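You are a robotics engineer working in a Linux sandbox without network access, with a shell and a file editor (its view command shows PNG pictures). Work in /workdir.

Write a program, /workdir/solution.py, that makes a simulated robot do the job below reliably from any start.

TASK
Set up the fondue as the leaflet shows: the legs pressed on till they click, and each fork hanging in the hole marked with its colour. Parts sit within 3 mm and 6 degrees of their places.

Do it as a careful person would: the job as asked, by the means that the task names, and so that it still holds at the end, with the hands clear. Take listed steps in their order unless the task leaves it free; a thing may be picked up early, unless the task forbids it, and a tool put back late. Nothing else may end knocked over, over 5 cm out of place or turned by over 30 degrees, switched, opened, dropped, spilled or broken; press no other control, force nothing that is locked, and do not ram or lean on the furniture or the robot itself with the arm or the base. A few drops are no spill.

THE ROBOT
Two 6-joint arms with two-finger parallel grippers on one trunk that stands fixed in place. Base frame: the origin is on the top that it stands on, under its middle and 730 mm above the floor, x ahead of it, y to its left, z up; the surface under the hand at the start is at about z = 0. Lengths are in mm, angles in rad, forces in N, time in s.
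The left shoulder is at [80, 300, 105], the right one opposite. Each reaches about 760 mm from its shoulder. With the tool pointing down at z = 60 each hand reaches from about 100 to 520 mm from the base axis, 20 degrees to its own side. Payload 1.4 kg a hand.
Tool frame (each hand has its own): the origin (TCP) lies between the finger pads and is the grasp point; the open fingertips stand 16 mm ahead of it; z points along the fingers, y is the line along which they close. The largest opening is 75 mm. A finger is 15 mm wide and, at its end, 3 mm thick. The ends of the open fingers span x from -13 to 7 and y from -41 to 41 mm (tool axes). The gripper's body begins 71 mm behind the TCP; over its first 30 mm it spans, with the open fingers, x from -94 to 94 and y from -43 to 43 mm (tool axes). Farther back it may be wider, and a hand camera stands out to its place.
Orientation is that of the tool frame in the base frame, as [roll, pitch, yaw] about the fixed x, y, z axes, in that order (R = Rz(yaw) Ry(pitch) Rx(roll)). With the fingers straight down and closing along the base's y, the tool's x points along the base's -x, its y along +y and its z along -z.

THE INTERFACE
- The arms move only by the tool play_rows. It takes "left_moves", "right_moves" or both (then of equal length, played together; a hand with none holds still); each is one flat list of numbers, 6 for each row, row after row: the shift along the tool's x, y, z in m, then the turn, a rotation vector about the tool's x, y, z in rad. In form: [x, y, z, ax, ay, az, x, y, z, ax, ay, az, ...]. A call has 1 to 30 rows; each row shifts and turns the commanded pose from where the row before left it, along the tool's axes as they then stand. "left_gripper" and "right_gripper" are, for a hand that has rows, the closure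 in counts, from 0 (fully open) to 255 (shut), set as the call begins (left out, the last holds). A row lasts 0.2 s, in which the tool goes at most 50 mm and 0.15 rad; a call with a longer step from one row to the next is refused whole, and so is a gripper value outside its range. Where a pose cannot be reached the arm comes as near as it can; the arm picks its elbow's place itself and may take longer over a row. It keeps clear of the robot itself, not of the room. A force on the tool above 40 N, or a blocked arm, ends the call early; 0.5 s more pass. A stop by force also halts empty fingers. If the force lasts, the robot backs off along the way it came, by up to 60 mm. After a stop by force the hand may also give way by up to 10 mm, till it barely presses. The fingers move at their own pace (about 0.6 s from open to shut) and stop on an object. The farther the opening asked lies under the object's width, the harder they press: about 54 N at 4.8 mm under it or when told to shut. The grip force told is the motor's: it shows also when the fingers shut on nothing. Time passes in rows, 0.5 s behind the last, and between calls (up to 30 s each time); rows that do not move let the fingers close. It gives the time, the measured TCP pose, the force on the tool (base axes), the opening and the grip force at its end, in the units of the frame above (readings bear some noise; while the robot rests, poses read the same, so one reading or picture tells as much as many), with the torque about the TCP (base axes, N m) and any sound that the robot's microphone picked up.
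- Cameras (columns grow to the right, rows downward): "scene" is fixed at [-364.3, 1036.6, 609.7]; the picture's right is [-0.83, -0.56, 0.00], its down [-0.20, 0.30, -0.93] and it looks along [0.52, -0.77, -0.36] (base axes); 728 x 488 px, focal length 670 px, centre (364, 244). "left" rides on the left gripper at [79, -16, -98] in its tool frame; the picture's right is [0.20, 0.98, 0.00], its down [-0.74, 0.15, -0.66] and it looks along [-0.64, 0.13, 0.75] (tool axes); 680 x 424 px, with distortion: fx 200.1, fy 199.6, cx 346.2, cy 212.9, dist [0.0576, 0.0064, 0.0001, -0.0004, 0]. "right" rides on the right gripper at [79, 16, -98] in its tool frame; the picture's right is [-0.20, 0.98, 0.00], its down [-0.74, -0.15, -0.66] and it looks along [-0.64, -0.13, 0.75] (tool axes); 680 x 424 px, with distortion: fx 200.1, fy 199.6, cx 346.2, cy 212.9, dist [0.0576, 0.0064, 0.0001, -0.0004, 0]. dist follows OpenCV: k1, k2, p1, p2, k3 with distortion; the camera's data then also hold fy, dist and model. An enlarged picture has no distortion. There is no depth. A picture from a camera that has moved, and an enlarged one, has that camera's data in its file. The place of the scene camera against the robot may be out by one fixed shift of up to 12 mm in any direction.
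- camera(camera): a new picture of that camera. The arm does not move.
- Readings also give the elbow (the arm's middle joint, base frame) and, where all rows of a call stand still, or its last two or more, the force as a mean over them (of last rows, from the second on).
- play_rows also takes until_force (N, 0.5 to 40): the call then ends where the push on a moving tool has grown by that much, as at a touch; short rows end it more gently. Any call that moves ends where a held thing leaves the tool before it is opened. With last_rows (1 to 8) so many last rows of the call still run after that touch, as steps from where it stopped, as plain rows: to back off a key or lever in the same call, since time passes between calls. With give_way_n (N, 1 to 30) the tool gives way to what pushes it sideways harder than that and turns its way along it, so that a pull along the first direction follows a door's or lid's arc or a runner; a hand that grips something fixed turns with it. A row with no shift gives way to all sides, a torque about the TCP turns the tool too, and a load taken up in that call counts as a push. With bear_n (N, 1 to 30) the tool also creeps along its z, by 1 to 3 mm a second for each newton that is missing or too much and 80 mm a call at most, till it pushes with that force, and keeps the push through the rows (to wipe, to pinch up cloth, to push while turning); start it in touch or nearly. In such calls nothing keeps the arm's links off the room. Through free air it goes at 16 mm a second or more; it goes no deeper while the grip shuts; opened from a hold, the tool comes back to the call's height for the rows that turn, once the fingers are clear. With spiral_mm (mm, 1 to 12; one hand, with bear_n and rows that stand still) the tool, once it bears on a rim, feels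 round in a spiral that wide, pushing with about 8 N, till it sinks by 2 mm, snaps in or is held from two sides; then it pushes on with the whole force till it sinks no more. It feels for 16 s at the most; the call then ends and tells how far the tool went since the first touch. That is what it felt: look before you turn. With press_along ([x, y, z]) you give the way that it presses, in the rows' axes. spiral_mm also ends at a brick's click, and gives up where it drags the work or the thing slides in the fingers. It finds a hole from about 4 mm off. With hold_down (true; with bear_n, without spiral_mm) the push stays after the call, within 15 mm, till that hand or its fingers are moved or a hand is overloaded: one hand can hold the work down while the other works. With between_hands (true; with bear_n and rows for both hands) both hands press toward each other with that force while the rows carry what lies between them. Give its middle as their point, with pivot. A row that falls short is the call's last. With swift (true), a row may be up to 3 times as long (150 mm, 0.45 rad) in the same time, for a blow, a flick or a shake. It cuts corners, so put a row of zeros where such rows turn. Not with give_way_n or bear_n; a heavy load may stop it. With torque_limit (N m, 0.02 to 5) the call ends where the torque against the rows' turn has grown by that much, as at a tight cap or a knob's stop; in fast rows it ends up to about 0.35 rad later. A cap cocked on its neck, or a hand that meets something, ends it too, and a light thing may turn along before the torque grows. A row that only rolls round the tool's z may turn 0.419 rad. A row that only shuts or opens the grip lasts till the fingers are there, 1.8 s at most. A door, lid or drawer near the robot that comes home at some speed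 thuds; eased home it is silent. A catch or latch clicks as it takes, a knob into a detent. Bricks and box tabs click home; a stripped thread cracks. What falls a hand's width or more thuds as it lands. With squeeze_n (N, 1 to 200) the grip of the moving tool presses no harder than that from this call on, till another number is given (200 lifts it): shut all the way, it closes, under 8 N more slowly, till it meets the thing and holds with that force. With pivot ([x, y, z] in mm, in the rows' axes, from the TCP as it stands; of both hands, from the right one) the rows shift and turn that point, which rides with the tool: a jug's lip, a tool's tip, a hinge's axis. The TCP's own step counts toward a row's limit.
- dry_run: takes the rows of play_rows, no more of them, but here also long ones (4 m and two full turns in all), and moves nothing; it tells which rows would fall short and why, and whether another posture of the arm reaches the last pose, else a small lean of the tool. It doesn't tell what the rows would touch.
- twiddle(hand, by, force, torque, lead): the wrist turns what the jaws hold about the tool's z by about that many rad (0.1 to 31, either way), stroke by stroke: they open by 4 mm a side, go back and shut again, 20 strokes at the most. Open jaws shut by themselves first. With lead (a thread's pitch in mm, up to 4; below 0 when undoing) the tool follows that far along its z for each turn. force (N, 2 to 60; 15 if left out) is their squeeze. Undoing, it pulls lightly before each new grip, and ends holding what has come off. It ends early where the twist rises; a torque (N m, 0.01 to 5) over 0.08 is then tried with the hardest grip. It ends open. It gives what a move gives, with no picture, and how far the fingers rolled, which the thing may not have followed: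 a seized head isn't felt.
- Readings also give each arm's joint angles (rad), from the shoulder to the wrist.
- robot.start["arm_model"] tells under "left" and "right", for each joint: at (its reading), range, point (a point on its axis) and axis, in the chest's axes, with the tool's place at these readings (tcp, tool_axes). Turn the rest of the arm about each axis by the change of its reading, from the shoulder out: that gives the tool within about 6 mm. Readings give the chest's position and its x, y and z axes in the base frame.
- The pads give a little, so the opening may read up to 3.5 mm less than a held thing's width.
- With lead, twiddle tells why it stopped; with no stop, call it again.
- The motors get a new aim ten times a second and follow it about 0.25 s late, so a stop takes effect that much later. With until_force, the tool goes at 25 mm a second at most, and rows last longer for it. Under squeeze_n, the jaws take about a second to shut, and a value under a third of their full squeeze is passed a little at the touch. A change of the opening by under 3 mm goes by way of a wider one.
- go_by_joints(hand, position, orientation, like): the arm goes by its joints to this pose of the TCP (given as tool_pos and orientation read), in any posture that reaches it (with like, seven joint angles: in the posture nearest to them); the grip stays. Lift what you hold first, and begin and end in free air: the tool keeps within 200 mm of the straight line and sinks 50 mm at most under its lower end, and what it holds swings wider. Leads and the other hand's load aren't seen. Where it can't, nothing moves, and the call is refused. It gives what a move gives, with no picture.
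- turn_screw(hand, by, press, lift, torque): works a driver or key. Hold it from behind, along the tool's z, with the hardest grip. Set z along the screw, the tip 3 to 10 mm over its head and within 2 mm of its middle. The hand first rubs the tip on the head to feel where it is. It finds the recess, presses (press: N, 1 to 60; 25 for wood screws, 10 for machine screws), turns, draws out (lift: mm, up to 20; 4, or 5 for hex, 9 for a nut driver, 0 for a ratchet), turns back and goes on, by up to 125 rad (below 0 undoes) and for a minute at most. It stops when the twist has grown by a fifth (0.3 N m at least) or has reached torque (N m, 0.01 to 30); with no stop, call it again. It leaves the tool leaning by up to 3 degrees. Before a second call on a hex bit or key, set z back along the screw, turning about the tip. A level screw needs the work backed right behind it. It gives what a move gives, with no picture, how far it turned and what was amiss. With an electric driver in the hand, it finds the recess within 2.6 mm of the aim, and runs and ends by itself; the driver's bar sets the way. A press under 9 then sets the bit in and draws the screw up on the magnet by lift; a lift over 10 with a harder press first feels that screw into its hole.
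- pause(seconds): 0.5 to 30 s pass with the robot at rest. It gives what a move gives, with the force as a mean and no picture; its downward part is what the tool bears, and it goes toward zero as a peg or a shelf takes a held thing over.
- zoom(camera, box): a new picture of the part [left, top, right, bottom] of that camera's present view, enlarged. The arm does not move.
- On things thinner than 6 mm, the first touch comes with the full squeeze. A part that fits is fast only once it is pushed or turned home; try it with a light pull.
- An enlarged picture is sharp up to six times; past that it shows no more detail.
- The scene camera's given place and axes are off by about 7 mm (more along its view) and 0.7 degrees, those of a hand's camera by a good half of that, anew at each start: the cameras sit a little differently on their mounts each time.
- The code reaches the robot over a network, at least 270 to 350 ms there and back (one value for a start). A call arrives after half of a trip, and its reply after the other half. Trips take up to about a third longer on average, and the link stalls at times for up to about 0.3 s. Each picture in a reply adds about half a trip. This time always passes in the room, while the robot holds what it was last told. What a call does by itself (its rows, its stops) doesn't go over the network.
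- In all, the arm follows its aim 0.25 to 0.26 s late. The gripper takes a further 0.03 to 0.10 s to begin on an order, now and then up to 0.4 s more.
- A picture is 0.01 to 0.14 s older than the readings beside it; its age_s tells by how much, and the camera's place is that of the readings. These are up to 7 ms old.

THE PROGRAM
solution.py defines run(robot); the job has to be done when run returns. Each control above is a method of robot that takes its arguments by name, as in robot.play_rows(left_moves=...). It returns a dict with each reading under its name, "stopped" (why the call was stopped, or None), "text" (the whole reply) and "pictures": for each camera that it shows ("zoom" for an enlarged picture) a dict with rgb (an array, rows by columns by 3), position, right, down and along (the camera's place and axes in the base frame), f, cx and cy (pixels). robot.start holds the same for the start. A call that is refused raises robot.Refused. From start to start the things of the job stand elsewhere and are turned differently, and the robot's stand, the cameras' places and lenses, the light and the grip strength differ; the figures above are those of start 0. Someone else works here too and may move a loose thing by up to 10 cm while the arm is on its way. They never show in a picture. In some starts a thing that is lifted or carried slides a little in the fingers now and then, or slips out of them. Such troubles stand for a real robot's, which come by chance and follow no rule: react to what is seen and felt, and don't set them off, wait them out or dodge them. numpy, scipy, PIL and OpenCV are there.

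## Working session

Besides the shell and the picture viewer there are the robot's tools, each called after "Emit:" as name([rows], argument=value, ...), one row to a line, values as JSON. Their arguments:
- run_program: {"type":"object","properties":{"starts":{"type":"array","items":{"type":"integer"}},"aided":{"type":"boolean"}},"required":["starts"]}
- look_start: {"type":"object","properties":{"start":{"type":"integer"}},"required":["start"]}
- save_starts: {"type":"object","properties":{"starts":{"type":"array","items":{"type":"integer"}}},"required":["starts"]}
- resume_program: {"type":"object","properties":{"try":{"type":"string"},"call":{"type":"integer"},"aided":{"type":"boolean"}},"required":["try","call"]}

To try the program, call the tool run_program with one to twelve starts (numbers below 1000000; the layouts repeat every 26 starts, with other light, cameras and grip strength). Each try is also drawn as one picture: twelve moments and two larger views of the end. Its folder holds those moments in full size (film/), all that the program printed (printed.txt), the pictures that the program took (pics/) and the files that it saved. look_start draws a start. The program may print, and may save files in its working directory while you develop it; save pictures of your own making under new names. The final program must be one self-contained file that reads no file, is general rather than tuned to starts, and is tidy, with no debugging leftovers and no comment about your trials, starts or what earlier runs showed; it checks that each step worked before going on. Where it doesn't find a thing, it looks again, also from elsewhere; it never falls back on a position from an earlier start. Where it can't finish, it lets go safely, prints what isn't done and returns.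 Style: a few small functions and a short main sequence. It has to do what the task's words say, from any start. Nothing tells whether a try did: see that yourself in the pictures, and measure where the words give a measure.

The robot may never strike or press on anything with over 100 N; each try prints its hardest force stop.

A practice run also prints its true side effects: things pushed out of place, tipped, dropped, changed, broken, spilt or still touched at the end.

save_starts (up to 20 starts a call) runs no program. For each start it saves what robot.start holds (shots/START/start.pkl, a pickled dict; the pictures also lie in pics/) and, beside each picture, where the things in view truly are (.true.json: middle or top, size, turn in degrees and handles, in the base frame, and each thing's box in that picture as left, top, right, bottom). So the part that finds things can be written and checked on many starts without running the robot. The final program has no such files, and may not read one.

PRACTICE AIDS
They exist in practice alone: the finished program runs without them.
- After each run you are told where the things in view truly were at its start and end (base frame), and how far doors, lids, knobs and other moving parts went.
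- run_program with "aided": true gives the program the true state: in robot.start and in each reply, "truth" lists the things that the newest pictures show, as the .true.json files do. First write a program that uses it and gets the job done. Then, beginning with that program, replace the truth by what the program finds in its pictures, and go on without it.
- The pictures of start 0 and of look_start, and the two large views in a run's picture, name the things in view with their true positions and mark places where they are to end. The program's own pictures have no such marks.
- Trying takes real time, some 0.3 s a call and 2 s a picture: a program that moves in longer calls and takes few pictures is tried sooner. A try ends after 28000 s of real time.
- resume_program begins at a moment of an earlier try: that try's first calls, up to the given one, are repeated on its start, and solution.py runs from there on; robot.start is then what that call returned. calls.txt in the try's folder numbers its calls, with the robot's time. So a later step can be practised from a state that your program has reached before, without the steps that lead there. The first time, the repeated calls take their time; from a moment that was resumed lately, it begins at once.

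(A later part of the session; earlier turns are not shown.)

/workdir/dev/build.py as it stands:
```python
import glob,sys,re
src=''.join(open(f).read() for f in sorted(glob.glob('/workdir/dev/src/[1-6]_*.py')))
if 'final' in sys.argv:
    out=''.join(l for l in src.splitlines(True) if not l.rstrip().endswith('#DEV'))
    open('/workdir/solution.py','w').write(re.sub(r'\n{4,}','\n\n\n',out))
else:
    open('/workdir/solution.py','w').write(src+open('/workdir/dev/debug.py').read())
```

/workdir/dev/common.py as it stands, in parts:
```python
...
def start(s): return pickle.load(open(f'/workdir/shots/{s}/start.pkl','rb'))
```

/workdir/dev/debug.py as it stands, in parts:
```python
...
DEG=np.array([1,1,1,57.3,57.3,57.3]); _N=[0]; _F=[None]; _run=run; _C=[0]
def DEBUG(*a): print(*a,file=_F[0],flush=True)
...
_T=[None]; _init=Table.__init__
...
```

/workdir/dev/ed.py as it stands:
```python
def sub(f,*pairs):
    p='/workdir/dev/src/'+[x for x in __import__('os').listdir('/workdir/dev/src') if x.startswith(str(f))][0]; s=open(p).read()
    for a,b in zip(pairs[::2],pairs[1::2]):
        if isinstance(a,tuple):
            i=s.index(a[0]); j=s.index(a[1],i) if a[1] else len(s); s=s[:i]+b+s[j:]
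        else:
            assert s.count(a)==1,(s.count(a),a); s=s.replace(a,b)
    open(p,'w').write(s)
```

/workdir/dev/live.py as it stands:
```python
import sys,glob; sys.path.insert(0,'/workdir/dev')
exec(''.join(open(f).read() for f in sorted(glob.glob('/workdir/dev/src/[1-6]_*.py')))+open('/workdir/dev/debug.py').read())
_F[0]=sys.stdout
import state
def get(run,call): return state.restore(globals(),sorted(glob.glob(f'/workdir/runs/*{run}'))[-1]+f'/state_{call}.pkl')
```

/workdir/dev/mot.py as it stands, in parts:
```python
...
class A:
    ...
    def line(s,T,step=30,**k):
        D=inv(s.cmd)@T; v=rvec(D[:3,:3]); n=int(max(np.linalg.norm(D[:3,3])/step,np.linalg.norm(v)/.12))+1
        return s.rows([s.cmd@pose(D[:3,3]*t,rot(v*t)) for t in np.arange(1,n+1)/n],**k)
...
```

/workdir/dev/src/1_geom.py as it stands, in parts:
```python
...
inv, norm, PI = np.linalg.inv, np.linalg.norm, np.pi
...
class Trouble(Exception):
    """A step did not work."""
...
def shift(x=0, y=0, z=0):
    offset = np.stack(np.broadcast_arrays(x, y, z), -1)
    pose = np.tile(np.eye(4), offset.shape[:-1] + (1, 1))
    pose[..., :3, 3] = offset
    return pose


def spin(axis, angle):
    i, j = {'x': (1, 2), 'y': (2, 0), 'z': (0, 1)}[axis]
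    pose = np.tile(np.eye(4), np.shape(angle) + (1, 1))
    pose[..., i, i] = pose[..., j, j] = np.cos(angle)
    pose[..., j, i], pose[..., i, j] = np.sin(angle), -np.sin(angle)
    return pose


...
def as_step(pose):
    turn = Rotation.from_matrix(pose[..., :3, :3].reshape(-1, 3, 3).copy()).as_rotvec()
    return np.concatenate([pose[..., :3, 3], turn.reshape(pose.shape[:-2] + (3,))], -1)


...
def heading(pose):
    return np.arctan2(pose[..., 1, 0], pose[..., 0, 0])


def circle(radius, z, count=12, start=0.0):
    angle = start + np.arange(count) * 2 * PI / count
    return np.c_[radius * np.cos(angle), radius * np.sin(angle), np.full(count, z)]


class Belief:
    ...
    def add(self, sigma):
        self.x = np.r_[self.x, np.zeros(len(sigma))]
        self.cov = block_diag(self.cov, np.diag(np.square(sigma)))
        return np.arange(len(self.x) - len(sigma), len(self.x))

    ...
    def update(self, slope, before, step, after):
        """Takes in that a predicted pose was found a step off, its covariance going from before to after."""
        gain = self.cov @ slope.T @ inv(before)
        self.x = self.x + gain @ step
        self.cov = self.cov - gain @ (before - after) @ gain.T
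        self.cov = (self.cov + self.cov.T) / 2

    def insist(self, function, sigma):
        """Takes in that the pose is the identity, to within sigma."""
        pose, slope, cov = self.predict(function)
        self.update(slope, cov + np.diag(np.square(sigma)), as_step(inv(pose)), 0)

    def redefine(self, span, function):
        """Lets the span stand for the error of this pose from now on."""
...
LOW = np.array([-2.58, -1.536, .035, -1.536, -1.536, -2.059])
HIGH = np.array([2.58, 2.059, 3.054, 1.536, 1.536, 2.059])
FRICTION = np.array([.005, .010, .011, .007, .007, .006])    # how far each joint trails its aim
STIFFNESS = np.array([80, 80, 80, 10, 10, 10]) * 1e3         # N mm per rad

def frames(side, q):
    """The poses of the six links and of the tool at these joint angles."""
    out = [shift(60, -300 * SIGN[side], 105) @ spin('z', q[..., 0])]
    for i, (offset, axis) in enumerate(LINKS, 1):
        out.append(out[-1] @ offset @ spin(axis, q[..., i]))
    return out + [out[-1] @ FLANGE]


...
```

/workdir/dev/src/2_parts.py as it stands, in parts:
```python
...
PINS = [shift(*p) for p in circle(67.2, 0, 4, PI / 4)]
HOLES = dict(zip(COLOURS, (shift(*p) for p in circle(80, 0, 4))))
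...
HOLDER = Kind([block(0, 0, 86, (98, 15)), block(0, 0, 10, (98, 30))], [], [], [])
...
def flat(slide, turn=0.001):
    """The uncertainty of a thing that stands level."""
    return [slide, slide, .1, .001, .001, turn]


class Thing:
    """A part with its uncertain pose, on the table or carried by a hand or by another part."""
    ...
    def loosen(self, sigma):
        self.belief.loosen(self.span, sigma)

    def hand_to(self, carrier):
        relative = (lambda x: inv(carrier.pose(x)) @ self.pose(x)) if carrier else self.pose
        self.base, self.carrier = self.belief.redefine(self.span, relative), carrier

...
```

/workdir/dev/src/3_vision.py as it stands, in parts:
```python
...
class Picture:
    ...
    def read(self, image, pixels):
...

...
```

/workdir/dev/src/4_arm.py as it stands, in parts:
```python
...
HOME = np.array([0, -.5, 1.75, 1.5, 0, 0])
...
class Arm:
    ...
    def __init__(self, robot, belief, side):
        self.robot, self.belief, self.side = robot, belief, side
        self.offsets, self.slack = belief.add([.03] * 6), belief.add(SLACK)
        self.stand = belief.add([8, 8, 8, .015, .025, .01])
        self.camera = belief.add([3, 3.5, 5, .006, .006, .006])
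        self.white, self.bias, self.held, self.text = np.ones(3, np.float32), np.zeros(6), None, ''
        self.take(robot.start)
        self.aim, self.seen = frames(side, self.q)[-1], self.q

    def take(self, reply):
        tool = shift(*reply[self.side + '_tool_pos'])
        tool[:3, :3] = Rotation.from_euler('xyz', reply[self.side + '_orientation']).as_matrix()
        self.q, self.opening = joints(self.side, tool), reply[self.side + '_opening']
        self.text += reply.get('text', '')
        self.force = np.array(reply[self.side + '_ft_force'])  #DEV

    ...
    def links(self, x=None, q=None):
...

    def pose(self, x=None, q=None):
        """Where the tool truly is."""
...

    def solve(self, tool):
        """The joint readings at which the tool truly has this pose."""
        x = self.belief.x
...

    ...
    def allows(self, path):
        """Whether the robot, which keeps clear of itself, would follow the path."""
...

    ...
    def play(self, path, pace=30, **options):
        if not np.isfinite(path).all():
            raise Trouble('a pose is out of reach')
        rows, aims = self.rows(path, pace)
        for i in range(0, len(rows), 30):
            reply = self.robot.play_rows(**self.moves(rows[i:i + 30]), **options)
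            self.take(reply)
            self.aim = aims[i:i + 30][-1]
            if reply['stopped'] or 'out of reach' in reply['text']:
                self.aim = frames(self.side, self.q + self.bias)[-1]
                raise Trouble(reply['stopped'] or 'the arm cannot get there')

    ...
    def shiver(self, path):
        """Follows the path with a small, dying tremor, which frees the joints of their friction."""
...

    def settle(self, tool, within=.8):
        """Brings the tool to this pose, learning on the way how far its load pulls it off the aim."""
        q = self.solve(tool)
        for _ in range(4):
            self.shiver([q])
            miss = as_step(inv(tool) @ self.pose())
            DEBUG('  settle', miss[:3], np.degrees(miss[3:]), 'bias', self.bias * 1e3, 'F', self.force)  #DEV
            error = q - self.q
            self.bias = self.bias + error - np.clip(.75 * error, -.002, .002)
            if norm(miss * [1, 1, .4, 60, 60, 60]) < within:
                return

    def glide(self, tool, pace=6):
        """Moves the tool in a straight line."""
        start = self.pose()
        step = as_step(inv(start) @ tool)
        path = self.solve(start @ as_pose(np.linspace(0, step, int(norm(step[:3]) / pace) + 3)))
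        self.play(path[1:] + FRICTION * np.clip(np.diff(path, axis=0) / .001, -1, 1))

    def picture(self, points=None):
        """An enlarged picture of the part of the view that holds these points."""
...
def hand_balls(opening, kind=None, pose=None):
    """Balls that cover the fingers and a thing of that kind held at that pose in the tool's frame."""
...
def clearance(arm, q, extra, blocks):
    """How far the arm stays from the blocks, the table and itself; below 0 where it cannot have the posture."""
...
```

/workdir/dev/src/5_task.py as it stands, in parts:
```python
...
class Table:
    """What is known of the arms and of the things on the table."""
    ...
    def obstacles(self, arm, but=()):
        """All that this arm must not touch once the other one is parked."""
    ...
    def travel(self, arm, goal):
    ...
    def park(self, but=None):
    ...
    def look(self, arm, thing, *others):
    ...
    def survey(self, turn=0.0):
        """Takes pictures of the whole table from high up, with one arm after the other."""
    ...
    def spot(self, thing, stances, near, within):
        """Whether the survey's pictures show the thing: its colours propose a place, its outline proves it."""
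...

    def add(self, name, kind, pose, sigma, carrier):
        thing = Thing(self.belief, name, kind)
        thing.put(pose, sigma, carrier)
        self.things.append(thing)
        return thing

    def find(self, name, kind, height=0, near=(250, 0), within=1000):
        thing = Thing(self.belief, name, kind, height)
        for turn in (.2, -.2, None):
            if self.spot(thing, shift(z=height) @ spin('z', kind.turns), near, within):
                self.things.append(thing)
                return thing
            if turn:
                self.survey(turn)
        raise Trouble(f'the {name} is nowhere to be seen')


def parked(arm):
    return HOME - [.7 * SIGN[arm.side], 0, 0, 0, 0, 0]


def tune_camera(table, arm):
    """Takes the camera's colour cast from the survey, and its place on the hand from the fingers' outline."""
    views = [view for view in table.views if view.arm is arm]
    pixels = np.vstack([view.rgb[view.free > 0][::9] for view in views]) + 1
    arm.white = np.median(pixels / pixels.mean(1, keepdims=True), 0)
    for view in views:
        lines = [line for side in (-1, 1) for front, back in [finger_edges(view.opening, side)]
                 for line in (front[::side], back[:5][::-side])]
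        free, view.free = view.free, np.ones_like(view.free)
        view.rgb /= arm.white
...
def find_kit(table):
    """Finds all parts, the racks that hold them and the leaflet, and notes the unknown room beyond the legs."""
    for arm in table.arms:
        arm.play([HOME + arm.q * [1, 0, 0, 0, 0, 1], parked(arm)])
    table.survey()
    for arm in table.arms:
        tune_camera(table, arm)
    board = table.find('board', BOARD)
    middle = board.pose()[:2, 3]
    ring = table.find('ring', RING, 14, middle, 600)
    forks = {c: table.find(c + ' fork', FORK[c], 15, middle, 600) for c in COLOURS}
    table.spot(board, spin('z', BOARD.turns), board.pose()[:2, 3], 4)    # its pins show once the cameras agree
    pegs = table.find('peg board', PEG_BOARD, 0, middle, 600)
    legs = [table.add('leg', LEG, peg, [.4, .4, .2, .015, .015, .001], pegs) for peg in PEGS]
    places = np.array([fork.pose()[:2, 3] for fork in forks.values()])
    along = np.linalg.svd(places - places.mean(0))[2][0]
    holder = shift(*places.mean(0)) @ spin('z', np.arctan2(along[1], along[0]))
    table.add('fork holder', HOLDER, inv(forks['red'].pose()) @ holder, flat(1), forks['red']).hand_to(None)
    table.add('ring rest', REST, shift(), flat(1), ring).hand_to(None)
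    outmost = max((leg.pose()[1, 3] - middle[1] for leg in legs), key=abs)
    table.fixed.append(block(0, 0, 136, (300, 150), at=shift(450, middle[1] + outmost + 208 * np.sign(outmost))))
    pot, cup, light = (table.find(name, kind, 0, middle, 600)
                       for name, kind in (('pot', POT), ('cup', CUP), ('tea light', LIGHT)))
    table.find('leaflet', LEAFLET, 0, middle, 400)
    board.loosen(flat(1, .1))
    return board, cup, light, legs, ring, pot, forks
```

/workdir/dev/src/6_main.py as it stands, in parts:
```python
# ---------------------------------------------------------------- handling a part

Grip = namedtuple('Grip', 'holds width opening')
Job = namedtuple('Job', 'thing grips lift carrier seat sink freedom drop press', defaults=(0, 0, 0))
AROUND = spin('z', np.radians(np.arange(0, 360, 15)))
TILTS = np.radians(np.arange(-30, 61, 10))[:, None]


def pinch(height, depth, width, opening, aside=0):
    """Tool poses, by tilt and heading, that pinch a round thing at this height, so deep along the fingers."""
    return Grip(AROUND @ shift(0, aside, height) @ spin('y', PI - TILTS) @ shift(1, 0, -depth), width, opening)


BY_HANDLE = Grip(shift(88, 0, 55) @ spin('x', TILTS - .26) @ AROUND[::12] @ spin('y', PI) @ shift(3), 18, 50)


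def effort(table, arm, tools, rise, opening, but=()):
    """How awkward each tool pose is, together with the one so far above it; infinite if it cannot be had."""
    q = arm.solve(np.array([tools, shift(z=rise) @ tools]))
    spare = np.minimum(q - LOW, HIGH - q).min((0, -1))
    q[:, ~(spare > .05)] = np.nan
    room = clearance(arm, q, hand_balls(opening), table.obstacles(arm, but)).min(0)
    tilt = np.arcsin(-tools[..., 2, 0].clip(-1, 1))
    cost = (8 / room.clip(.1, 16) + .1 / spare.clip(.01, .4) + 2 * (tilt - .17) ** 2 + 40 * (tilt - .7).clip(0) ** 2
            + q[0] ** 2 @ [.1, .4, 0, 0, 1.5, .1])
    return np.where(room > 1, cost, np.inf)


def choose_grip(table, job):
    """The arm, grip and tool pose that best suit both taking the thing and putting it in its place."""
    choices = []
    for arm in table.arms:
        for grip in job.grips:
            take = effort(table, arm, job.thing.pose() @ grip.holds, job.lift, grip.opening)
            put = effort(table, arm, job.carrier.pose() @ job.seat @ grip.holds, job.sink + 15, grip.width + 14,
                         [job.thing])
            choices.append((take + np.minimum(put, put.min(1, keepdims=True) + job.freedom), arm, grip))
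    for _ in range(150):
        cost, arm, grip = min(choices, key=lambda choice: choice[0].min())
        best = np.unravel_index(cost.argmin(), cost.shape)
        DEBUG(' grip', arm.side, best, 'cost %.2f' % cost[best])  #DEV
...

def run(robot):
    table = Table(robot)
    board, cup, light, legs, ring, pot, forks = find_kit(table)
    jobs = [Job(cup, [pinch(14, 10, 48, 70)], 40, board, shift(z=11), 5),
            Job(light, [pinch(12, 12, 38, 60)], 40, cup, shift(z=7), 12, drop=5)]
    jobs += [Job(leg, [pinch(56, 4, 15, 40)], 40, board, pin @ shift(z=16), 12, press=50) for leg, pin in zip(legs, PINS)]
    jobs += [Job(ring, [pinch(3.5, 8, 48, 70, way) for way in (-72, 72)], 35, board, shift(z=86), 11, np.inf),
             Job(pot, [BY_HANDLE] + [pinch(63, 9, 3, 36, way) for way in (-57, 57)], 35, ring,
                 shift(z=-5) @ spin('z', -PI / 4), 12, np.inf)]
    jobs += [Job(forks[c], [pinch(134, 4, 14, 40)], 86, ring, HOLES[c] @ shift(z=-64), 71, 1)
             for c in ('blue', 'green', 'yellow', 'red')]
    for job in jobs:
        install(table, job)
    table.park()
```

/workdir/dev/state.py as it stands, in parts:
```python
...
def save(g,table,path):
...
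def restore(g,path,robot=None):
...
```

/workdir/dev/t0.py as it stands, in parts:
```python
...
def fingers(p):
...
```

```bash
cd /workdir/dev; cat > e.py <<'E'
from ed import sub
sub(1,"STIFFNESS = np.array([80, 80, 80, 10, 10, 10]) * 1e3","STIFFNESS = np.array([75, 75, 75, 10, 10, 10]) * 1e3")
sub(4,"self.white, self.bias, self.held, self.text = np.ones(3, np.float32), np.zeros(6), None, ''",
"self.white, self.held, self.heard = np.ones(3, np.float32), None, ''\n        self.bias = self.idle_bias = np.zeros(6)             # how far the aim has to lie off a wanted posture",
"self.text += reply.get('text', '')","self.heard += str(reply.get('heard', ''))",
"self.aim = frames(self.side, self.q + self.bias)[-1]","self.aim, self.bias = frames(self.side, self.q)[-1], self.bias - self.idle_bias\n                self.idle_bias = np.zeros(6)",
("    def settle(self","    def glide"),'''    def settle(self, tool, within=1.0):
        """Brings the tool to this pose, learning on the way how far its load pulls it off the aim."""
        q = self.solve(tool)
        for _ in range(4):
            self.shiver([q])
            self.bias = self.bias + (q - self.q) - np.clip(.7 * (q - self.q), -.7 * FRICTION, .7 * FRICTION)
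            self.idle_bias = self.idle_bias if self.held else self.bias
            miss = np.r_[(self.pose() - tool)[:3, 3], as_step(inv(tool) @ self.pose())[3:]]
            DEBUG('  settle', miss * DEG, 'bias', self.bias * 1e3, 'F', self.force)  #DEV
            if norm(miss * [1, 1, .3, 60, 60, 60]) < within:
                return

''')
sub(5,("    def add(self, name","def parked"),'''    def add(self, name, kind, pose, sigma, carrier):
        thing = Thing(self.belief, name, kind)
        thing.put(pose, sigma, carrier)
        self.things.append(thing)
        return thing

    def find(self, name, kind, height=0, near=(250, 0), within=1000):
        thing = Thing(self.belief, name, kind, height)
        self.search(thing, near, within)
        self.things.append(thing)
        return thing

    def search(self, thing, near, within):
        for turn in (.2, -.2, None):
            if self.spot(thing, shift(z=thing.height) @ spin('z', thing.kind.turns), near, within):
                return
            if turn:
                self.survey(turn)
        raise Trouble(f'the {thing.name} is nowhere to be seen')

    def find_again(self, arm, thing):
        """Looks for a thing that has left its place: from here and from above, else all over the table."""
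        near, self.views = thing.pose()[:2, 3], [arm.picture()]
        for wrist in (-1, 1) if arm.q[5] < 0 else (1, -1):
            self.travel(arm, HOME + [arm.q[0], 0, 0, 0, -.6 * wrist, 1.9 * wrist])
            self.views.append(arm.picture())
        self.search(thing, near, 150)


''',"""    return board, cup, light, legs, ring, pot, forks
""","""    return board, cup, light, legs, ring, pot, forks
""",
"""    table.add('fork holder', HOLDER""","""    for fork in forks.values():
        fork.base = fork.belief.redefine(fork.span, lambda x: fork.pose(x) @ spin('z', heading(holder)))
    table.add('fork holder', HOLDER""")
open('src/6_main.py','w').write('''# ---------------------------------------------------------------- handling a part

Grip = namedtuple('Grip', 'holds width opening')
Job = namedtuple('Job', 'thing grips lift carrier seat sink turning drop press', defaults=(0, 0))
AROUND = spin('z', np.radians(np.arange(0, 360, 15)))
TILTS = np.radians(np.arange(-30, 61, 10))[:, None]
FREE = np.zeros(24)                                          # the cost of each heading AROUND the wanted one
ALIGNED = np.tile([0] + [1] * 11, 2)
FIXED = np.ravel([[cost] + [np.inf] * 5 for cost in (0, 8, 12, 8)])    # quarter turns serve as a stop on the way


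def pinch(height, depth, width, opening, aside=0):
    """Tool poses, by tilt and heading, that pinch a round thing at this height, so deep along the fingers."""
    return Grip(AROUND @ shift(0, aside, height) @ spin('y', PI - TILTS) @ shift(1, 0, -depth), width, opening)


BY_HANDLE = Grip(shift(88, 0, 55) @ spin('x', TILTS - .26) @ AROUND[::12] @ spin('y', PI) @ shift(3), 18, 50)


def effort(table, arm, tools, rise, opening, but=()):
    """How awkward each tool pose is, together with the one so far above it; infinite if it cannot be had."""
    q = arm.solve(np.array([tools, shift(z=rise) @ tools]))
    spare = np.minimum(q - LOW, HIGH - q).min((0, -1))
    q[:, ~(spare > .05)] = np.nan
    room = clearance(arm, q, hand_balls(opening), table.obstacles(arm, but)).min(0)
    tilt = np.arcsin(-tools[..., 2, 0].clip(-1, 1))
    cost = (8 / room.clip(.1, 16) + .1 / spare.clip(.01, .4) + 2 * (tilt - .17) ** 2 + 40 * (tilt - .7).clip(0) ** 2
            + q[0] ** 2 @ [.1, .4, 0, 0, 1.5, .1])
    return np.where(room > 1, cost, np.inf)


def within_reach(arm, tool, rise):
    """Whether the robot would bring the tool down to this pose, and a little to all sides of it."""
    path = arm.solve(np.array([shift(*p) for p in [(0, 0, rise), (0, 0, rise / 2), *circle(6, -4, 4)]]) @ tool)
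    return np.isfinite(path).all() and arm.allows([HOME + path[0] * [1, 0, 0, 0, 0, 1], *path])


def choose_grip(table, job):
    """The arm, grip and tool pose that best suit both taking the thing and putting it in its place."""
    choices = []
    for arm in table.arms:
        for grip in job.grips:
            take = effort(table, arm, job.thing.pose() @ grip.holds, job.lift, grip.opening)
            put = effort(table, arm, job.carrier.pose() @ job.seat @ grip.holds, job.sink + 15, grip.width + 14,
                         [job.thing])
            put = np.min([np.roll(put, -i, 1) + cost for i, cost in enumerate(job.turning)], 0)
            choices.append((take + put, arm, grip))
    for _ in range(150):
        cost, arm, grip = min(choices, key=lambda choice: choice[0].min())
        best = np.unravel_index(cost.argmin(), cost.shape)
        DEBUG(' grip', arm.side, best, 'cost %.2f' % cost[best])  #DEV
        if np.isinf(cost[best]):
            break
        table.park(arm)
        if within_reach(arm, job.thing.pose() @ grip.holds[best], job.lift):
            return arm, grip, grip.holds[best]
        cost += np.exp(-4 * norm((grip.holds - grip.holds[best])[..., :3], axis=(2, 3)) ** 2)
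        cost[best] = np.inf
    raise Trouble('no grip suits it')


def pick_up(table, job):
    thing = job.thing
    arm, grip, hold = choose_grip(table, job)
    arm.grip(grip.opening)
    table.travel(arm, arm.solve(shift(z=job.lift) @ thing.pose() @ hold))
    thing.loosen(flat(3))
    for height in (22, 0, None):
        if not table.look(arm, thing):
            arm.glide(shift(z=job.lift) @ thing.pose() @ hold)
            table.find_again(arm, thing)
            raise Trouble('it was not where it had been')
        if height is not None:
            arm.glide(shift(z=height + 2) @ thing.pose() @ hold)
            arm.settle(shift(z=height) @ thing.pose() @ hold, 2.5 if height else 1.4)
    DEBUG(' at grasp', as_step(inv(thing.pose() @ hold) @ arm.pose()) * DEG)  #DEV
    arm.grip(0)
    DEBUG(' opening', arm.opening)  #DEV
    if not max(1, grip.width - 4.5) < arm.opening < grip.width + 4:
        arm.grip(grip.opening)
        arm.glide(shift(z=job.lift) @ arm.pose())
        raise Trouble('the grip missed it')
    arm.held = thing
    thing.hand_to(arm)
    thing.loosen([1, 1, .5, .02, .02, .02])
    if len(thing.kind.turns) == 1:                           # the fingers centre a round thing
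        table.belief.insist(lambda x: inv(thing.pose(x) @ hold) @ arm.pose(x), [9, .15, 9, .004, 1, .004])
    arm.glide(shift(z=job.lift) @ arm.pose(), 3)
    return arm


def tool_for(arm, job, seat, height):
    """The tool pose that holds the thing so high above its seat."""
    return shift(z=height) @ job.carrier.pose() @ seat @ inv(job.thing.pose()) @ arm.pose()


def offset(job, seat):
    return as_step(inv(job.carrier.pose() @ seat) @ job.thing.pose())


def check_hold(table, arm, *others):
    """Sees how the thing now lies in the fingers."""
    for slide in (.2, 3, 8):
        arm.held.loosen(slide * np.array([1, 1, 1, .015, .015, .015]))
        if table.look(arm, arm.held, *others):
            return
    raise Trouble('it cannot be seen in the fingers')


def line_up(table, arm, job):
    """Carries the thing to just above its seat, till the camera shows it in line."""
    check_hold(table, arm)
    seats = job.seat @ AROUND
    cost = effort(table, arm, tool_for(arm, job, seats, 0), job.sink + 15, arm.opening + 14, [job.thing])
    seat = seats[np.argmin(np.minimum(cost, 50) + job.turning)]
    table.travel(arm, arm.solve(tool_for(arm, job, seat, job.sink + 15)))
    for gap in (15, 4, 4, 4, 4):
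        arm.settle(tool_for(arm, job, seat, job.sink + gap), 1 if gap < 10 else 2.5)
        if table.look(arm, job.carrier) is False:
            raise Trouble(f'the {job.carrier.name} is not where it was')
        check_hold(table, arm, job.carrier)
        miss = offset(job, seat)
        DEBUG(' hover', miss * DEG)  #DEV
        if gap < 10 and norm(miss * [1, 1, 0, 30, 30, 30]) < 1:
            break
    return seat


def push_in(arm, job, seat):
    """Lowers the thing into its seat in short steps, and feels round for the hole where it sticks."""
    for height in np.r_[np.arange(job.sink - 5, job.drop + 4, -12), job.drop]:
        goal = tool_for(arm, job, seat, height - 2)
        arm.shiver(np.linspace(arm.q, arm.solve(goal), 10))
        DEBUG(' down to', height, offset(job, seat) * DEG, 'F', arm.force)  #DEV
        for radius in (1.5, 3):
            if offset(job, seat)[2] > height + 2:
                arm.shiver(arm.solve(np.array([shift(*p) @ goal for p in circle(radius, -2, 18)] + [goal])))
                DEBUG(' felt round', offset(job, seat) * DEG, 'F', arm.force)  #DEV
        if offset(job, seat)[2] > height + 2:
            raise Trouble('it sticks on the rim')
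        if job.press:
            return press(arm, job, seat)


def press(arm, job, seat):
    """Presses the thing straight down, harder and harder, till it clicks."""
    q, point = arm.solve(tool_for(arm, job, seat, 0)), job.thing.pose()[:3, 3]
    levers = np.array([np.cross(link[:3, 'xyz'.index(axis)], link[:3, 3] - point)[2]
                       for link, axis in zip(arm.links(), 'zyyyxz')])
    for force in range(8, job.press, 5):
        arm.play([q + levers * force / STIFFNESS], 2.5)
        DEBUG(' press', force, offset(job, seat) * DEG, 'F', arm.force, arm.heard)  #DEV
        if 'snap' in arm.heard or 'click' in arm.heard:
            return arm.play([q], 6)
    arm.play([q], 6)
    raise Trouble('it does not click')


def let_go(arm, rise=40):
    arm.held, arm.bias = None, arm.idle_bias
    arm.play([arm.q])
    arm.grip(min(arm.opening + 16, 75))
    arm.glide(shift(z=rise) @ arm.pose())


def is_seated(table, arm, job, seat):
    """Whether the camera shows the thing in its place, now that the hand is off it."""
    job.thing.put(seat, [1.5, 1.5, 2, .03, .03, .02], job.carrier)
    table.things[0].loosen(flat(1, .01))
    table.look(arm, job.carrier)
    seen = table.look(arm, job.thing, job.carrier)
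    DEBUG(' check', seen, offset(job, seat) * DEG)  #DEV
    return job.turning is not FIXED or abs(offset(job, job.seat)[5]) < .1


def install(table, job):
    thing, arm = job.thing, None
    for _ in range(4):
        DEBUG('==', thing.name)  #DEV
        try:
            arm = thing.carrier if thing.carrier in table.arms else pick_up(table, job)
            seat = line_up(table, arm, job)
            arm.heard = ''
            push_in(arm, job, seat)
            let_go(arm)
            if is_seated(table, arm, job, seat):
                return True
        except Trouble as trouble:
            print(f'{thing.name}: {trouble}')
            DEBUG('TROUBLE', trouble)  #DEV
            if thing.carrier in table.arms:
                arm = thing.carrier
                arm.grip(0)
                if arm.opening < 1:
                    arm.robot.camera(camera=arm.side)
                    return False
                arm.glide(shift(z=np.clip(job.sink + 15 - offset(job, job.seat)[2], 0, 80)) @ arm.pose())
    return False


def plan(board, cup, light, legs, ring, pot, forks):
    jobs = [Job(cup, [pinch(14, 10, 48, 70)], 45, board, shift(z=11), 5, FREE),
            Job(light, [pinch(12, 12, 38, 60)], 45, cup, shift(z=9), 10, FREE, drop=4)]
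    jobs += [Job(leg, [pinch(56, 4, 15, 40)], 45, board, pin @ shift(z=16), 12, FREE, press=30)
             for leg, pin in zip(legs, PINS)]
    jobs += [Job(ring, [pinch(3.5, 8, 48, 70, way) for way in (-72, 72)], 45, board, shift(z=86), 11, FIXED),
             Job(pot, [pinch(60, 6, 3, 36, way) for way in (-57, 57)], 45, ring,
                 shift(z=-5) @ spin('z', -PI / 4), 12, FIXED)]
    return jobs + [Job(forks[c], [pinch(134, 4, 14, 40)], 86, ring, HOLES[c] @ shift(z=-64), 71, ALIGNED)
                   for c in ('blue', 'green', 'yellow', 'red')]


def run(robot):
    table = Table(robot)
    jobs = plan(*find_kit(table))
    for job in jobs:
        if not install(table, job):
            break
    table.park()
''')
E
python3 e.py
python3 - <<'E'
p='/workdir/dev/debug.py'; s=open(p).read()
s=s[:s.index('def run(robot):')]+'''_find,_plan,_install=find_kit,plan,install; _R=[None]; _K={}
def find_kit(table):
    import state,glob
    if _R[0].start['t']>1:
        f=sorted(glob.glob('/workdir/runs/*/state_*_%s.pkl'%_stamp(_R[0].start)))[-1]; old=state.restore(globals(),f,_R[0]); DEBUG('resumed',f)
        table.__dict__.update(old.__dict__)
    else: table.kit=_find(table); table.done=0
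    return table.kit
def plan(*kit): return _plan(*kit)[_T[0].done:]
def _stamp(r): return '%.0f'%r['t']
def install(table,job):
    import state
    state.save(globals(),table,'state_%d_%s.pkl'%(_C[0],_stamp(_K['last']))); DEBUG('#### job',table.done,'call',_C[0],'t',_K['last']['t'])
    r=_install(table,job); table.done+=1; return r
def run(robot):
    from rec import Rec
    class Count(Rec):
        def _put(s,n,k,r):
            _C[0]+=n!='start'; Rec._put(s,n,k,r)
            if 't' in r: _K['last']=r
            for key in r:
                if not key.startswith(('left_','right_','chest','stops so')) and key not in('t','text','pictures','truth') and 'joints allow' not in key and r[key] and n=='play_rows': DEBUG('   !! c%d'%_C[0],key,r[key])
    os.makedirs('fits',exist_ok=True); _F[0]=open('debug.txt','w'); t0=time.time(); _R[0]=Count(robot)
    try: _run(_R[0])
    except Exception: DEBUG(traceback.format_exc()); print(traceback.format_exc()[-200:])
    print('real %.0fs cpu %.0fs'%(time.time()-t0,time.process_time()))
'''
s=s.replace("state.save(globals(),table,'state","_R[0].pause(seconds=.5); state.save(globals(),table,'state")
open(p,'w').write(s)
E
sed -i "s#+f'/state_{call}.pkl')#+f'/state_{call}_*.pkl')[0])#; s#state.restore(globals(),sorted#state.restore(globals(),glob.glob(sorted#" live.py; tail -1 live.py; python3 build.py; head -5 ../runs/015_start4/calls.txt | cut -c1-150; sed -n 44,50p ../runs/015_start4/calls.txt | cut -c1-100
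```

```text
def get(run,call): return state.restore(globals(),glob.glob(sorted(glob.glob(f'/workdir/runs/*{run}'))[-1]+f'/state_{call}_*.pkl')[0])
1 3.8 s play_rows
2 7.7 s play_rows
3 8.1 s dry_run
4 12.7 s play_rows
5 13.1 s zoom
44 90.0 s play_rows
45 90.6 s dry_run
46 95.7 s play_rows
47 96.1 s zoom
48 98.5 s play_rows
49 101.2 s play_rows
50 101.6 s zoom
```

Emit:
run_program(starts=[4,26,27,28,29,31], aided=true)

```text
start 4: the program ran to its end; ended at 1186 s after 644 calls; force stops 0; side effects: none; picture: runs/018_start4/film.png
truly, at the start (base frame, mm): fondue board middle [270.0, 110.0, 14.0], turned -90.0 degrees; burner cup middle [133.0, -150.0, 10.0], turned -104.0 degrees; tea light middle [297.0, -188.0, 8.0], turned 138.0 degrees; pot ring middle [262.0, 334.0, 18.0], turned -83.0 degrees; fondue pot middle [430.0, -227.0, 35.0], turned 99.0 degrees; fondue fork middle [312.0, -40.0, 89.0], turned -90.0 degrees; fondue fork middle [224.0, -40.0, 89.0], turned -90.0 degrees; fondue fork middle [356.0, -40.0, 89.0], turned -90.0 degrees; fondue fork middle [268.0, -40.0, 89.0], turned -90.0 degrees; fondue leg middle [225.0, 522.0, 53.0], turned -98.0 degrees; fondue leg middle [271.0, 516.0, 53.0], turned -98.0 degrees; fondue leg middle [316.0, 510.0, 53.0], turned -98.0 degrees; fondue leg middle [362.0, 504.0, 53.0], turned -98.0 degrees; ring rest middle [262.0, 334.0, 7.0], turned -83.0 degrees; leaflet middle [588.0, 181.0, 133.0], turned -103.0 degrees; sample sign middle [390.0, -495.0, 20.0], turned -90.0 degrees
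truly, at the end (base frame, mm): fondue board middle [270.0, 110.0, 14.0], turned -90.0 degrees; pot ring middle [270.0, 109.0, 90.0], turned -90.0 degrees; fondue pot middle [242.0, 79.0, 114.0], turned -135.0 degrees; fondue fork middle [312.0, -40.0, 89.0], turned -90.0 degrees; fondue fork middle [224.0, -40.0, 89.0], turned -90.0 degrees; fondue fork middle [356.0, -40.0, 89.0], turned -90.0 degrees; fondue fork middle [268.0, -40.0, 89.0], turned -90.0 degrees; fondue leg middle [222.0, 158.0, 57.0], turned -136.0 degrees; fondue leg middle [222.0, 62.0, 57.0], turned -151.0 degrees; fondue leg middle [318.0, 62.0, 57.0], turned -136.0 degrees; medium trivet bar middle [170.0, -440.0, 9.0], turned 0.0 degrees; long trivet bar middle [170.0, -485.0, 9.0], turned 0.0 degrees; ring rest middle [262.0, 336.0, 7.0], turned -83.0 degrees; medium trivet bar middle [170.0, -530.0, 9.0], turned 0.0 degrees; peg board middle [293.0, 513.0, 10.0], turned -7.0 degrees; light bulb middle [245.0, 605.0, 43.0], turned -90.0 degrees
tea light: it was not where it had been
pot: the pot is nowhere to be seen
pot: the pot is nowhere to be seen
pot: the pot is nowhere to be seen
real 1375s cpu 68s

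start 26: the program ran to its end; ended at 963 s after 490 calls; force stops 0; side effects: none; picture: runs/018_start26/film.png
truly, at the start (base frame, mm): fondue board middle [270.0, 10.0, 14.0], turned -90.0 degrees; burner cup middle [432.0, -7.0, 10.0], turned 132.0 degrees; tea light middle [227.0, -338.0, 8.0], turned 9.0 degrees; pot ring middle [227.0, 241.0, 18.0], turned -93.0 degrees; fondue pot middle [381.0, -398.0, 35.0], turned -82.0 degrees; fondue fork middle [282.0, -143.0, 89.0], turned -92.0 degrees; fondue fork middle [194.0, -140.0, 89.0], turned -92.0 degrees; fondue fork middle [326.0, -145.0, 89.0], turned -92.0 degrees; fondue fork middle [238.0, -142.0, 89.0], turned -92.0 degrees; fondue leg middle [216.0, 383.0, 53.0], turned -87.0 degrees; fondue leg middle [262.0, 385.0, 53.0], turned -87.0 degrees; fondue leg middle [308.0, 387.0, 53.0], turned -87.0 degrees; fondue leg middle [354.0, 389.0, 53.0], turned -87.0 degrees; peg board middle [285.0, 386.0, 10.0], turned 3.0 degrees; lamp slat middle [404.0, 490.0, 71.0], turned 0.0 degrees; ring rest middle [227.0, 241.0, 7.0], turned -93.0 degrees
truly, at the end (base frame, mm): fondue board middle [270.0, 10.0, 14.0], turned -90.0 degrees; burner cup middle [269.0, 10.0, 21.0], turned -123.0 degrees; pot ring middle [270.0, 10.0, 90.0], turned -91.0 degrees; fondue pot middle [295.0, -19.0, 114.0], turned -45.0 degrees; fondue fork middle [269.0, -71.0, 96.0], turned -91.0 degrees; fondue fork middle [350.0, 9.0, 96.0], turned -91.0 degrees; fondue fork middle [270.0, 90.0, 96.0], turned -31.0 degrees; fondue fork middle [188.0, 10.0, 96.0], turned -91.0 degrees; fondue leg middle [221.0, -38.0, 57.0], turned -166.0 degrees; fondue leg middle [317.0, -38.0, 57.0], turned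 -166.0 degrees; light bulb middle [245.0, 505.0, 43.0], turned -90.0 degrees; peg board middle [285.0, 386.0, 10.0], turned 2.0 degrees; bulb block middle [245.0, 505.0, 11.0], turned -90.0 degrees; medium trivet bar middle [170.0, -540.0, 9.0], turned 0.0 degrees; ring rest middle [227.0, 243.0, 7.0], turned -93.0 degrees; long trivet bar middle [170.0, -585.0, 9.0], turned 0.0 degrees
pot: it cannot be seen in the fingers
real 1289s cpu 44s

start 27: the program ran to its end; ended at 246 s after 128 calls; force stops 0; side effects: tea light is still touched; picture: runs/018_start27/film.png
truly, at the start (base frame, mm): fondue board middle [295.0, 105.0, 14.0], turned -91.0 degrees; burner cup middle [26.0, -124.0, 10.0], turned -97.0 degrees; tea light middle [348.0, -249.0, 8.0], turned 155.0 degrees; pot ring middle [348.0, 336.0, 18.0], turned -95.0 degrees; fondue pot middle [509.0, -251.0, 35.0], turned -40.0 degrees; fondue fork middle [206.0, -67.0, 89.0], turned -98.0 degrees; fondue fork middle [119.0, -55.0, 89.0], turned -98.0 degrees; fondue fork middle [250.0, -72.0, 89.0], turned -98.0 degrees; fondue fork middle [163.0, -61.0, 89.0], turned -98.0 degrees; fondue leg middle [155.0, 484.0, 53.0], turned -85.0 degrees; fondue leg middle [201.0, 487.0, 53.0], turned -85.0 degrees; fondue leg middle [247.0, 491.0, 53.0], turned -85.0 degrees; fondue leg middle [293.0, 495.0, 53.0], turned -85.0 degrees; ring rest middle [348.0, 336.0, 7.0], turned -95.0 degrees; sample sign middle [390.0, -495.0, 20.0], turned -90.0 degrees; leaflet middle [607.0, 133.0, 133.0], turned -95.0 degrees
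truly, at the end (base frame, mm): fondue board middle [295.0, 105.0, 14.0], turned -91.0 degrees; burner cup middle [295.0, 105.0, 21.0], turned 172.0 degrees; tea light middle [297.0, 113.0, 41.0], turned 83.0 degrees; pot ring middle [348.0, 336.0, 18.0], turned -95.0 degrees; fondue pot middle [509.0, -251.0, 35.0], turned -40.0 degrees; fondue fork middle [206.0, -67.0, 89.0], turned -98.0 degrees; fondue fork middle [119.0, -55.0, 89.0], turned -98.0 degrees; fondue fork middle [250.0, -72.0, 89.0], turned -98.0 degrees; fondue fork middle [163.0, -61.0, 89.0], turned -98.0 degrees; fondue leg middle [247.0, 491.0, 53.0], turned -85.0 degrees; fondue leg middle [293.0, 495.0, 53.0], turned -85.0 degrees; fork holder middle [185.0, -64.0, 43.0], turned -8.0 degrees; ring rest middle [348.0, 336.0, 7.0], turned -95.0 degrees; peg board middle [224.0, 489.0, 10.0], turned 5.0 degrees; light bulb middle [245.0, 605.0, 43.0], turned -90.0 degrees; leaflet middle [607.0, 133.0, 133.0], turned -95.0 degrees
cup: the arm cannot get there
tea light: the arm cannot get there
tea light: the arm cannot get there
tea light: the arm cannot get there
^^^^^^^^^^^^^^^^^^^^^^^^^^^^^^^^^^^^^^^^^^^^^^^^
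  File "solution.py", line 561, in play
    raise Trouble(reply['stopped'] or 'the arm cannot get there')
<run_path>.Trouble: the arm cannot get there

real 264s cpu 24s

start 28: the program ran to its end; ended at 977 s after 482 calls; force stops 0; side effects: none; picture: runs/018_start28/film.png
truly, at the start (base frame, mm): fondue board middle [263.0, 61.0, 14.0], turned -89.0 degrees; burner cup middle [414.0, -1.0, 10.0], turned 27.0 degrees; tea light middle [129.0, -239.0, 8.0], turned -79.0 degrees; pot ring middle [297.0, 282.0, 18.0], turned -93.0 degrees; fondue pot middle [362.0, -289.0, 35.0], turned 130.0 degrees; fondue fork middle [329.0, -111.0, 89.0], turned -88.0 degrees; fondue fork middle [241.0, -115.0, 89.0], turned -88.0 degrees; fondue fork middle [373.0, -110.0, 89.0], turned -88.0 degrees; fondue fork middle [285.0, -113.0, 89.0], turned -88.0 degrees; fondue leg middle [145.0, 429.0, 53.0], turned -85.0 degrees; fondue leg middle [191.0, 433.0, 53.0], turned -85.0 degrees; fondue leg middle [236.0, 437.0, 53.0], turned -85.0 degrees; fondue leg middle [282.0, 441.0, 53.0], turned -85.0 degrees; ring rest middle [297.0, 282.0, 7.0], turned -93.0 degrees; fork holder middle [307.0, -112.0, 43.0], turned 2.0 degrees; lamp slat middle [404.0, 540.0, 71.0], turned 0.0 degrees
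truly, at the end (base frame, mm): fondue board middle [263.0, 61.0, 14.0], turned -90.0 degrees; burner cup middle [262.0, 61.0, 21.0], turned -95.0 degrees; pot ring middle [263.0, 60.0, 90.0], turned -90.0 degrees; fondue pot middle [290.0, 31.0, 114.0], turned -43.0 degrees; fondue fork middle [263.0, -21.0, 96.0], turned -90.0 degrees; fondue fork middle [343.0, 60.0, 96.0], turned -90.0 degrees; fondue fork middle [262.0, 140.0, 96.0], turned -30.0 degrees; fondue fork middle [181.0, 60.0, 96.0], turned -90.0 degrees; fondue leg middle [215.0, 12.0, 57.0], turned -150.0 degrees; fondue leg middle [311.0, 13.0, 57.0], turned -136.0 degrees; peg board middle [213.0, 435.0, 10.0], turned 5.0 degrees; medium trivet bar middle [170.0, -490.0, 9.0], turned 0.0 degrees; light bulb middle [245.0, 555.0, 43.0], turned -90.0 degrees; long trivet bar middle [170.0, -535.0, 9.0], turned 0.0 degrees; bulb block middle [245.0, 555.0, 11.0], turned -90.0 degrees; ring rest middle [298.0, 283.0, 7.0], turned -93.0 degrees
real 1315s cpu 46s

start 29: the program ran to its end; ended at 1062 s after 519 calls; force stops 0; side effects: none; picture: runs/018_start29/film.png
truly, at the start (base frame, mm): fondue board middle [277.0, 97.0, 14.0], turned -90.0 degrees; burner cup middle [34.0, -124.0, 10.0], turned 99.0 degrees; tea light middle [144.0, -230.0, 8.0], turned 124.0 degrees; pot ring middle [248.0, 325.0, 18.0], turned -88.0 degrees; fondue pot middle [354.0, -194.0, 35.0], turned -1.0 degrees; fondue fork middle [319.0, -52.0, 89.0], turned -89.0 degrees; fondue fork middle [231.0, -54.0, 89.0], turned -89.0 degrees; fondue fork middle [363.0, -51.0, 89.0], turned -89.0 degrees; fondue fork middle [275.0, -53.0, 89.0], turned -89.0 degrees; fondue leg middle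 [116.0, 480.0, 53.0], turned -88.0 degrees; fondue leg middle [162.0, 482.0, 53.0], turned -88.0 degrees; fondue leg middle [208.0, 484.0, 53.0], turned -88.0 degrees; fondue leg middle [254.0, 485.0, 53.0], turned -88.0 degrees; ring rest middle [248.0, 325.0, 7.0], turned -88.0 degrees; sample sign middle [390.0, -495.0, 20.0], turned -90.0 degrees; fork holder middle [297.0, -52.0, 43.0], turned 1.0 degrees
truly, at the end (base frame, mm): fondue board middle [277.0, 97.0, 14.0], turned -90.0 degrees; pot ring middle [276.0, 97.0, 90.0], turned -90.0 degrees; fondue pot middle [304.0, 71.0, 114.0], turned -46.0 degrees; fondue fork middle [276.0, 16.0, 96.0], turned -90.0 degrees; fondue fork middle [357.0, 98.0, 96.0], turned -89.0 degrees; fondue fork middle [275.0, 178.0, 96.0], turned -89.0 degrees; fondue fork middle [195.0, 97.0, 96.0], turned -90.0 degrees; fondue leg middle [229.0, 49.0, 57.0], turned -136.0 degrees; fondue leg middle [325.0, 49.0, 57.0], turned -121.0 degrees; medium trivet bar middle [170.0, -440.0, 9.0], turned 0.0 degrees; peg board middle [185.0, 483.0, 10.0], turned 2.0 degrees; ring rest middle [249.0, 327.0, 7.0], turned -88.0 degrees; long trivet bar middle [170.0, -485.0, 9.0], turned 0.0 degrees; medium trivet bar middle [170.0, -530.0, 9.0], turned 0.0 degrees; light bulb middle [245.0, 605.0, 43.0], turned -90.0 degrees; short trivet bar middle [10.0, -480.0, 9.0], turned -90.0 degrees
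pot: it was not where it had been
pot: it was not where it had been
real 1308s cpu 44s

start 31: the program ran to its end; ended at 188 s after 165 calls; force stops 0; side effects: none; picture: runs/018_start31/film.png
truly, at the start (base frame, mm): fondue board middle [233.0, 12.0, 14.0], turned -101.0 degrees; burner cup middle [15.0, -103.0, 10.0], turned -99.0 degrees; tea light middle [123.0, -216.0, 8.0], turned 71.0 degrees; pot ring middle [291.0, 245.0, 18.0], turned -92.0 degrees; fondue pot middle [331.0, -348.0, 35.0], turned -111.0 degrees; fondue fork middle [332.0, -159.0, 89.0], turned -87.0 degrees; fondue fork middle [244.0, -163.0, 89.0], turned -87.0 degrees; fondue fork middle [376.0, -157.0, 89.0], turned -87.0 degrees; fondue fork middle [288.0, -161.0, 89.0], turned -87.0 degrees; fondue leg middle [245.0, 396.0, 53.0], turned -95.0 degrees; fondue leg middle [291.0, 392.0, 53.0], turned -95.0 degrees; fondue leg middle [337.0, 388.0, 53.0], turned -95.0 degrees; ring rest middle [291.0, 245.0, 7.0], turned -92.0 degrees; fork holder middle [310.0, -160.0, 43.0], turned 3.0 degrees; peg board middle [268.0, 394.0, 10.0], turned -5.0 degrees; lamp slat middle [404.0, 490.0, 71.0], turned 0.0 degrees
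truly, at the end (base frame, mm): fondue board middle [233.0, 12.0, 14.0], turned -101.0 degrees; burner cup middle [233.0, 13.0, 21.0], turned 10.0 degrees; pot ring middle [291.0, 245.0, 18.0], turned -92.0 degrees; fondue pot middle [331.0, -348.0, 35.0], turned -111.0 degrees; fondue fork middle [332.0, -159.0, 89.0], turned -87.0 degrees; fondue fork middle [376.0, -157.0, 89.0], turned -87.0 degrees; fondue leg middle [199.0, 400.0, 53.0], turned -95.0 degrees; fondue leg middle [245.0, 396.0, 53.0], turned -95.0 degrees; fondue leg middle [291.0, 392.0, 53.0], turned -95.0 degrees; fondue leg middle [337.0, 388.0, 53.0], turned -95.0 degrees; light bulb middle [245.0, 505.0, 43.0], turned -90.0 degrees; peg board middle [268.0, 394.0, 10.0], turned -5.0 degrees; bulb block middle [245.0, 505.0, 11.0], turned -90.0 degrees; medium trivet bar middle [170.0, -540.0, 9.0], turned 0.0 degrees; long trivet bar middle [170.0, -585.0, 9.0], turned 0.0 degrees; lamp slat middle [404.0, 490.0, 71.0], turned 0.0 degrees
tea light: no grip suits it
tea light: no grip suits it
tea light: no grip suits it
tea light: no grip suits it
real 229s cpu 24s
```

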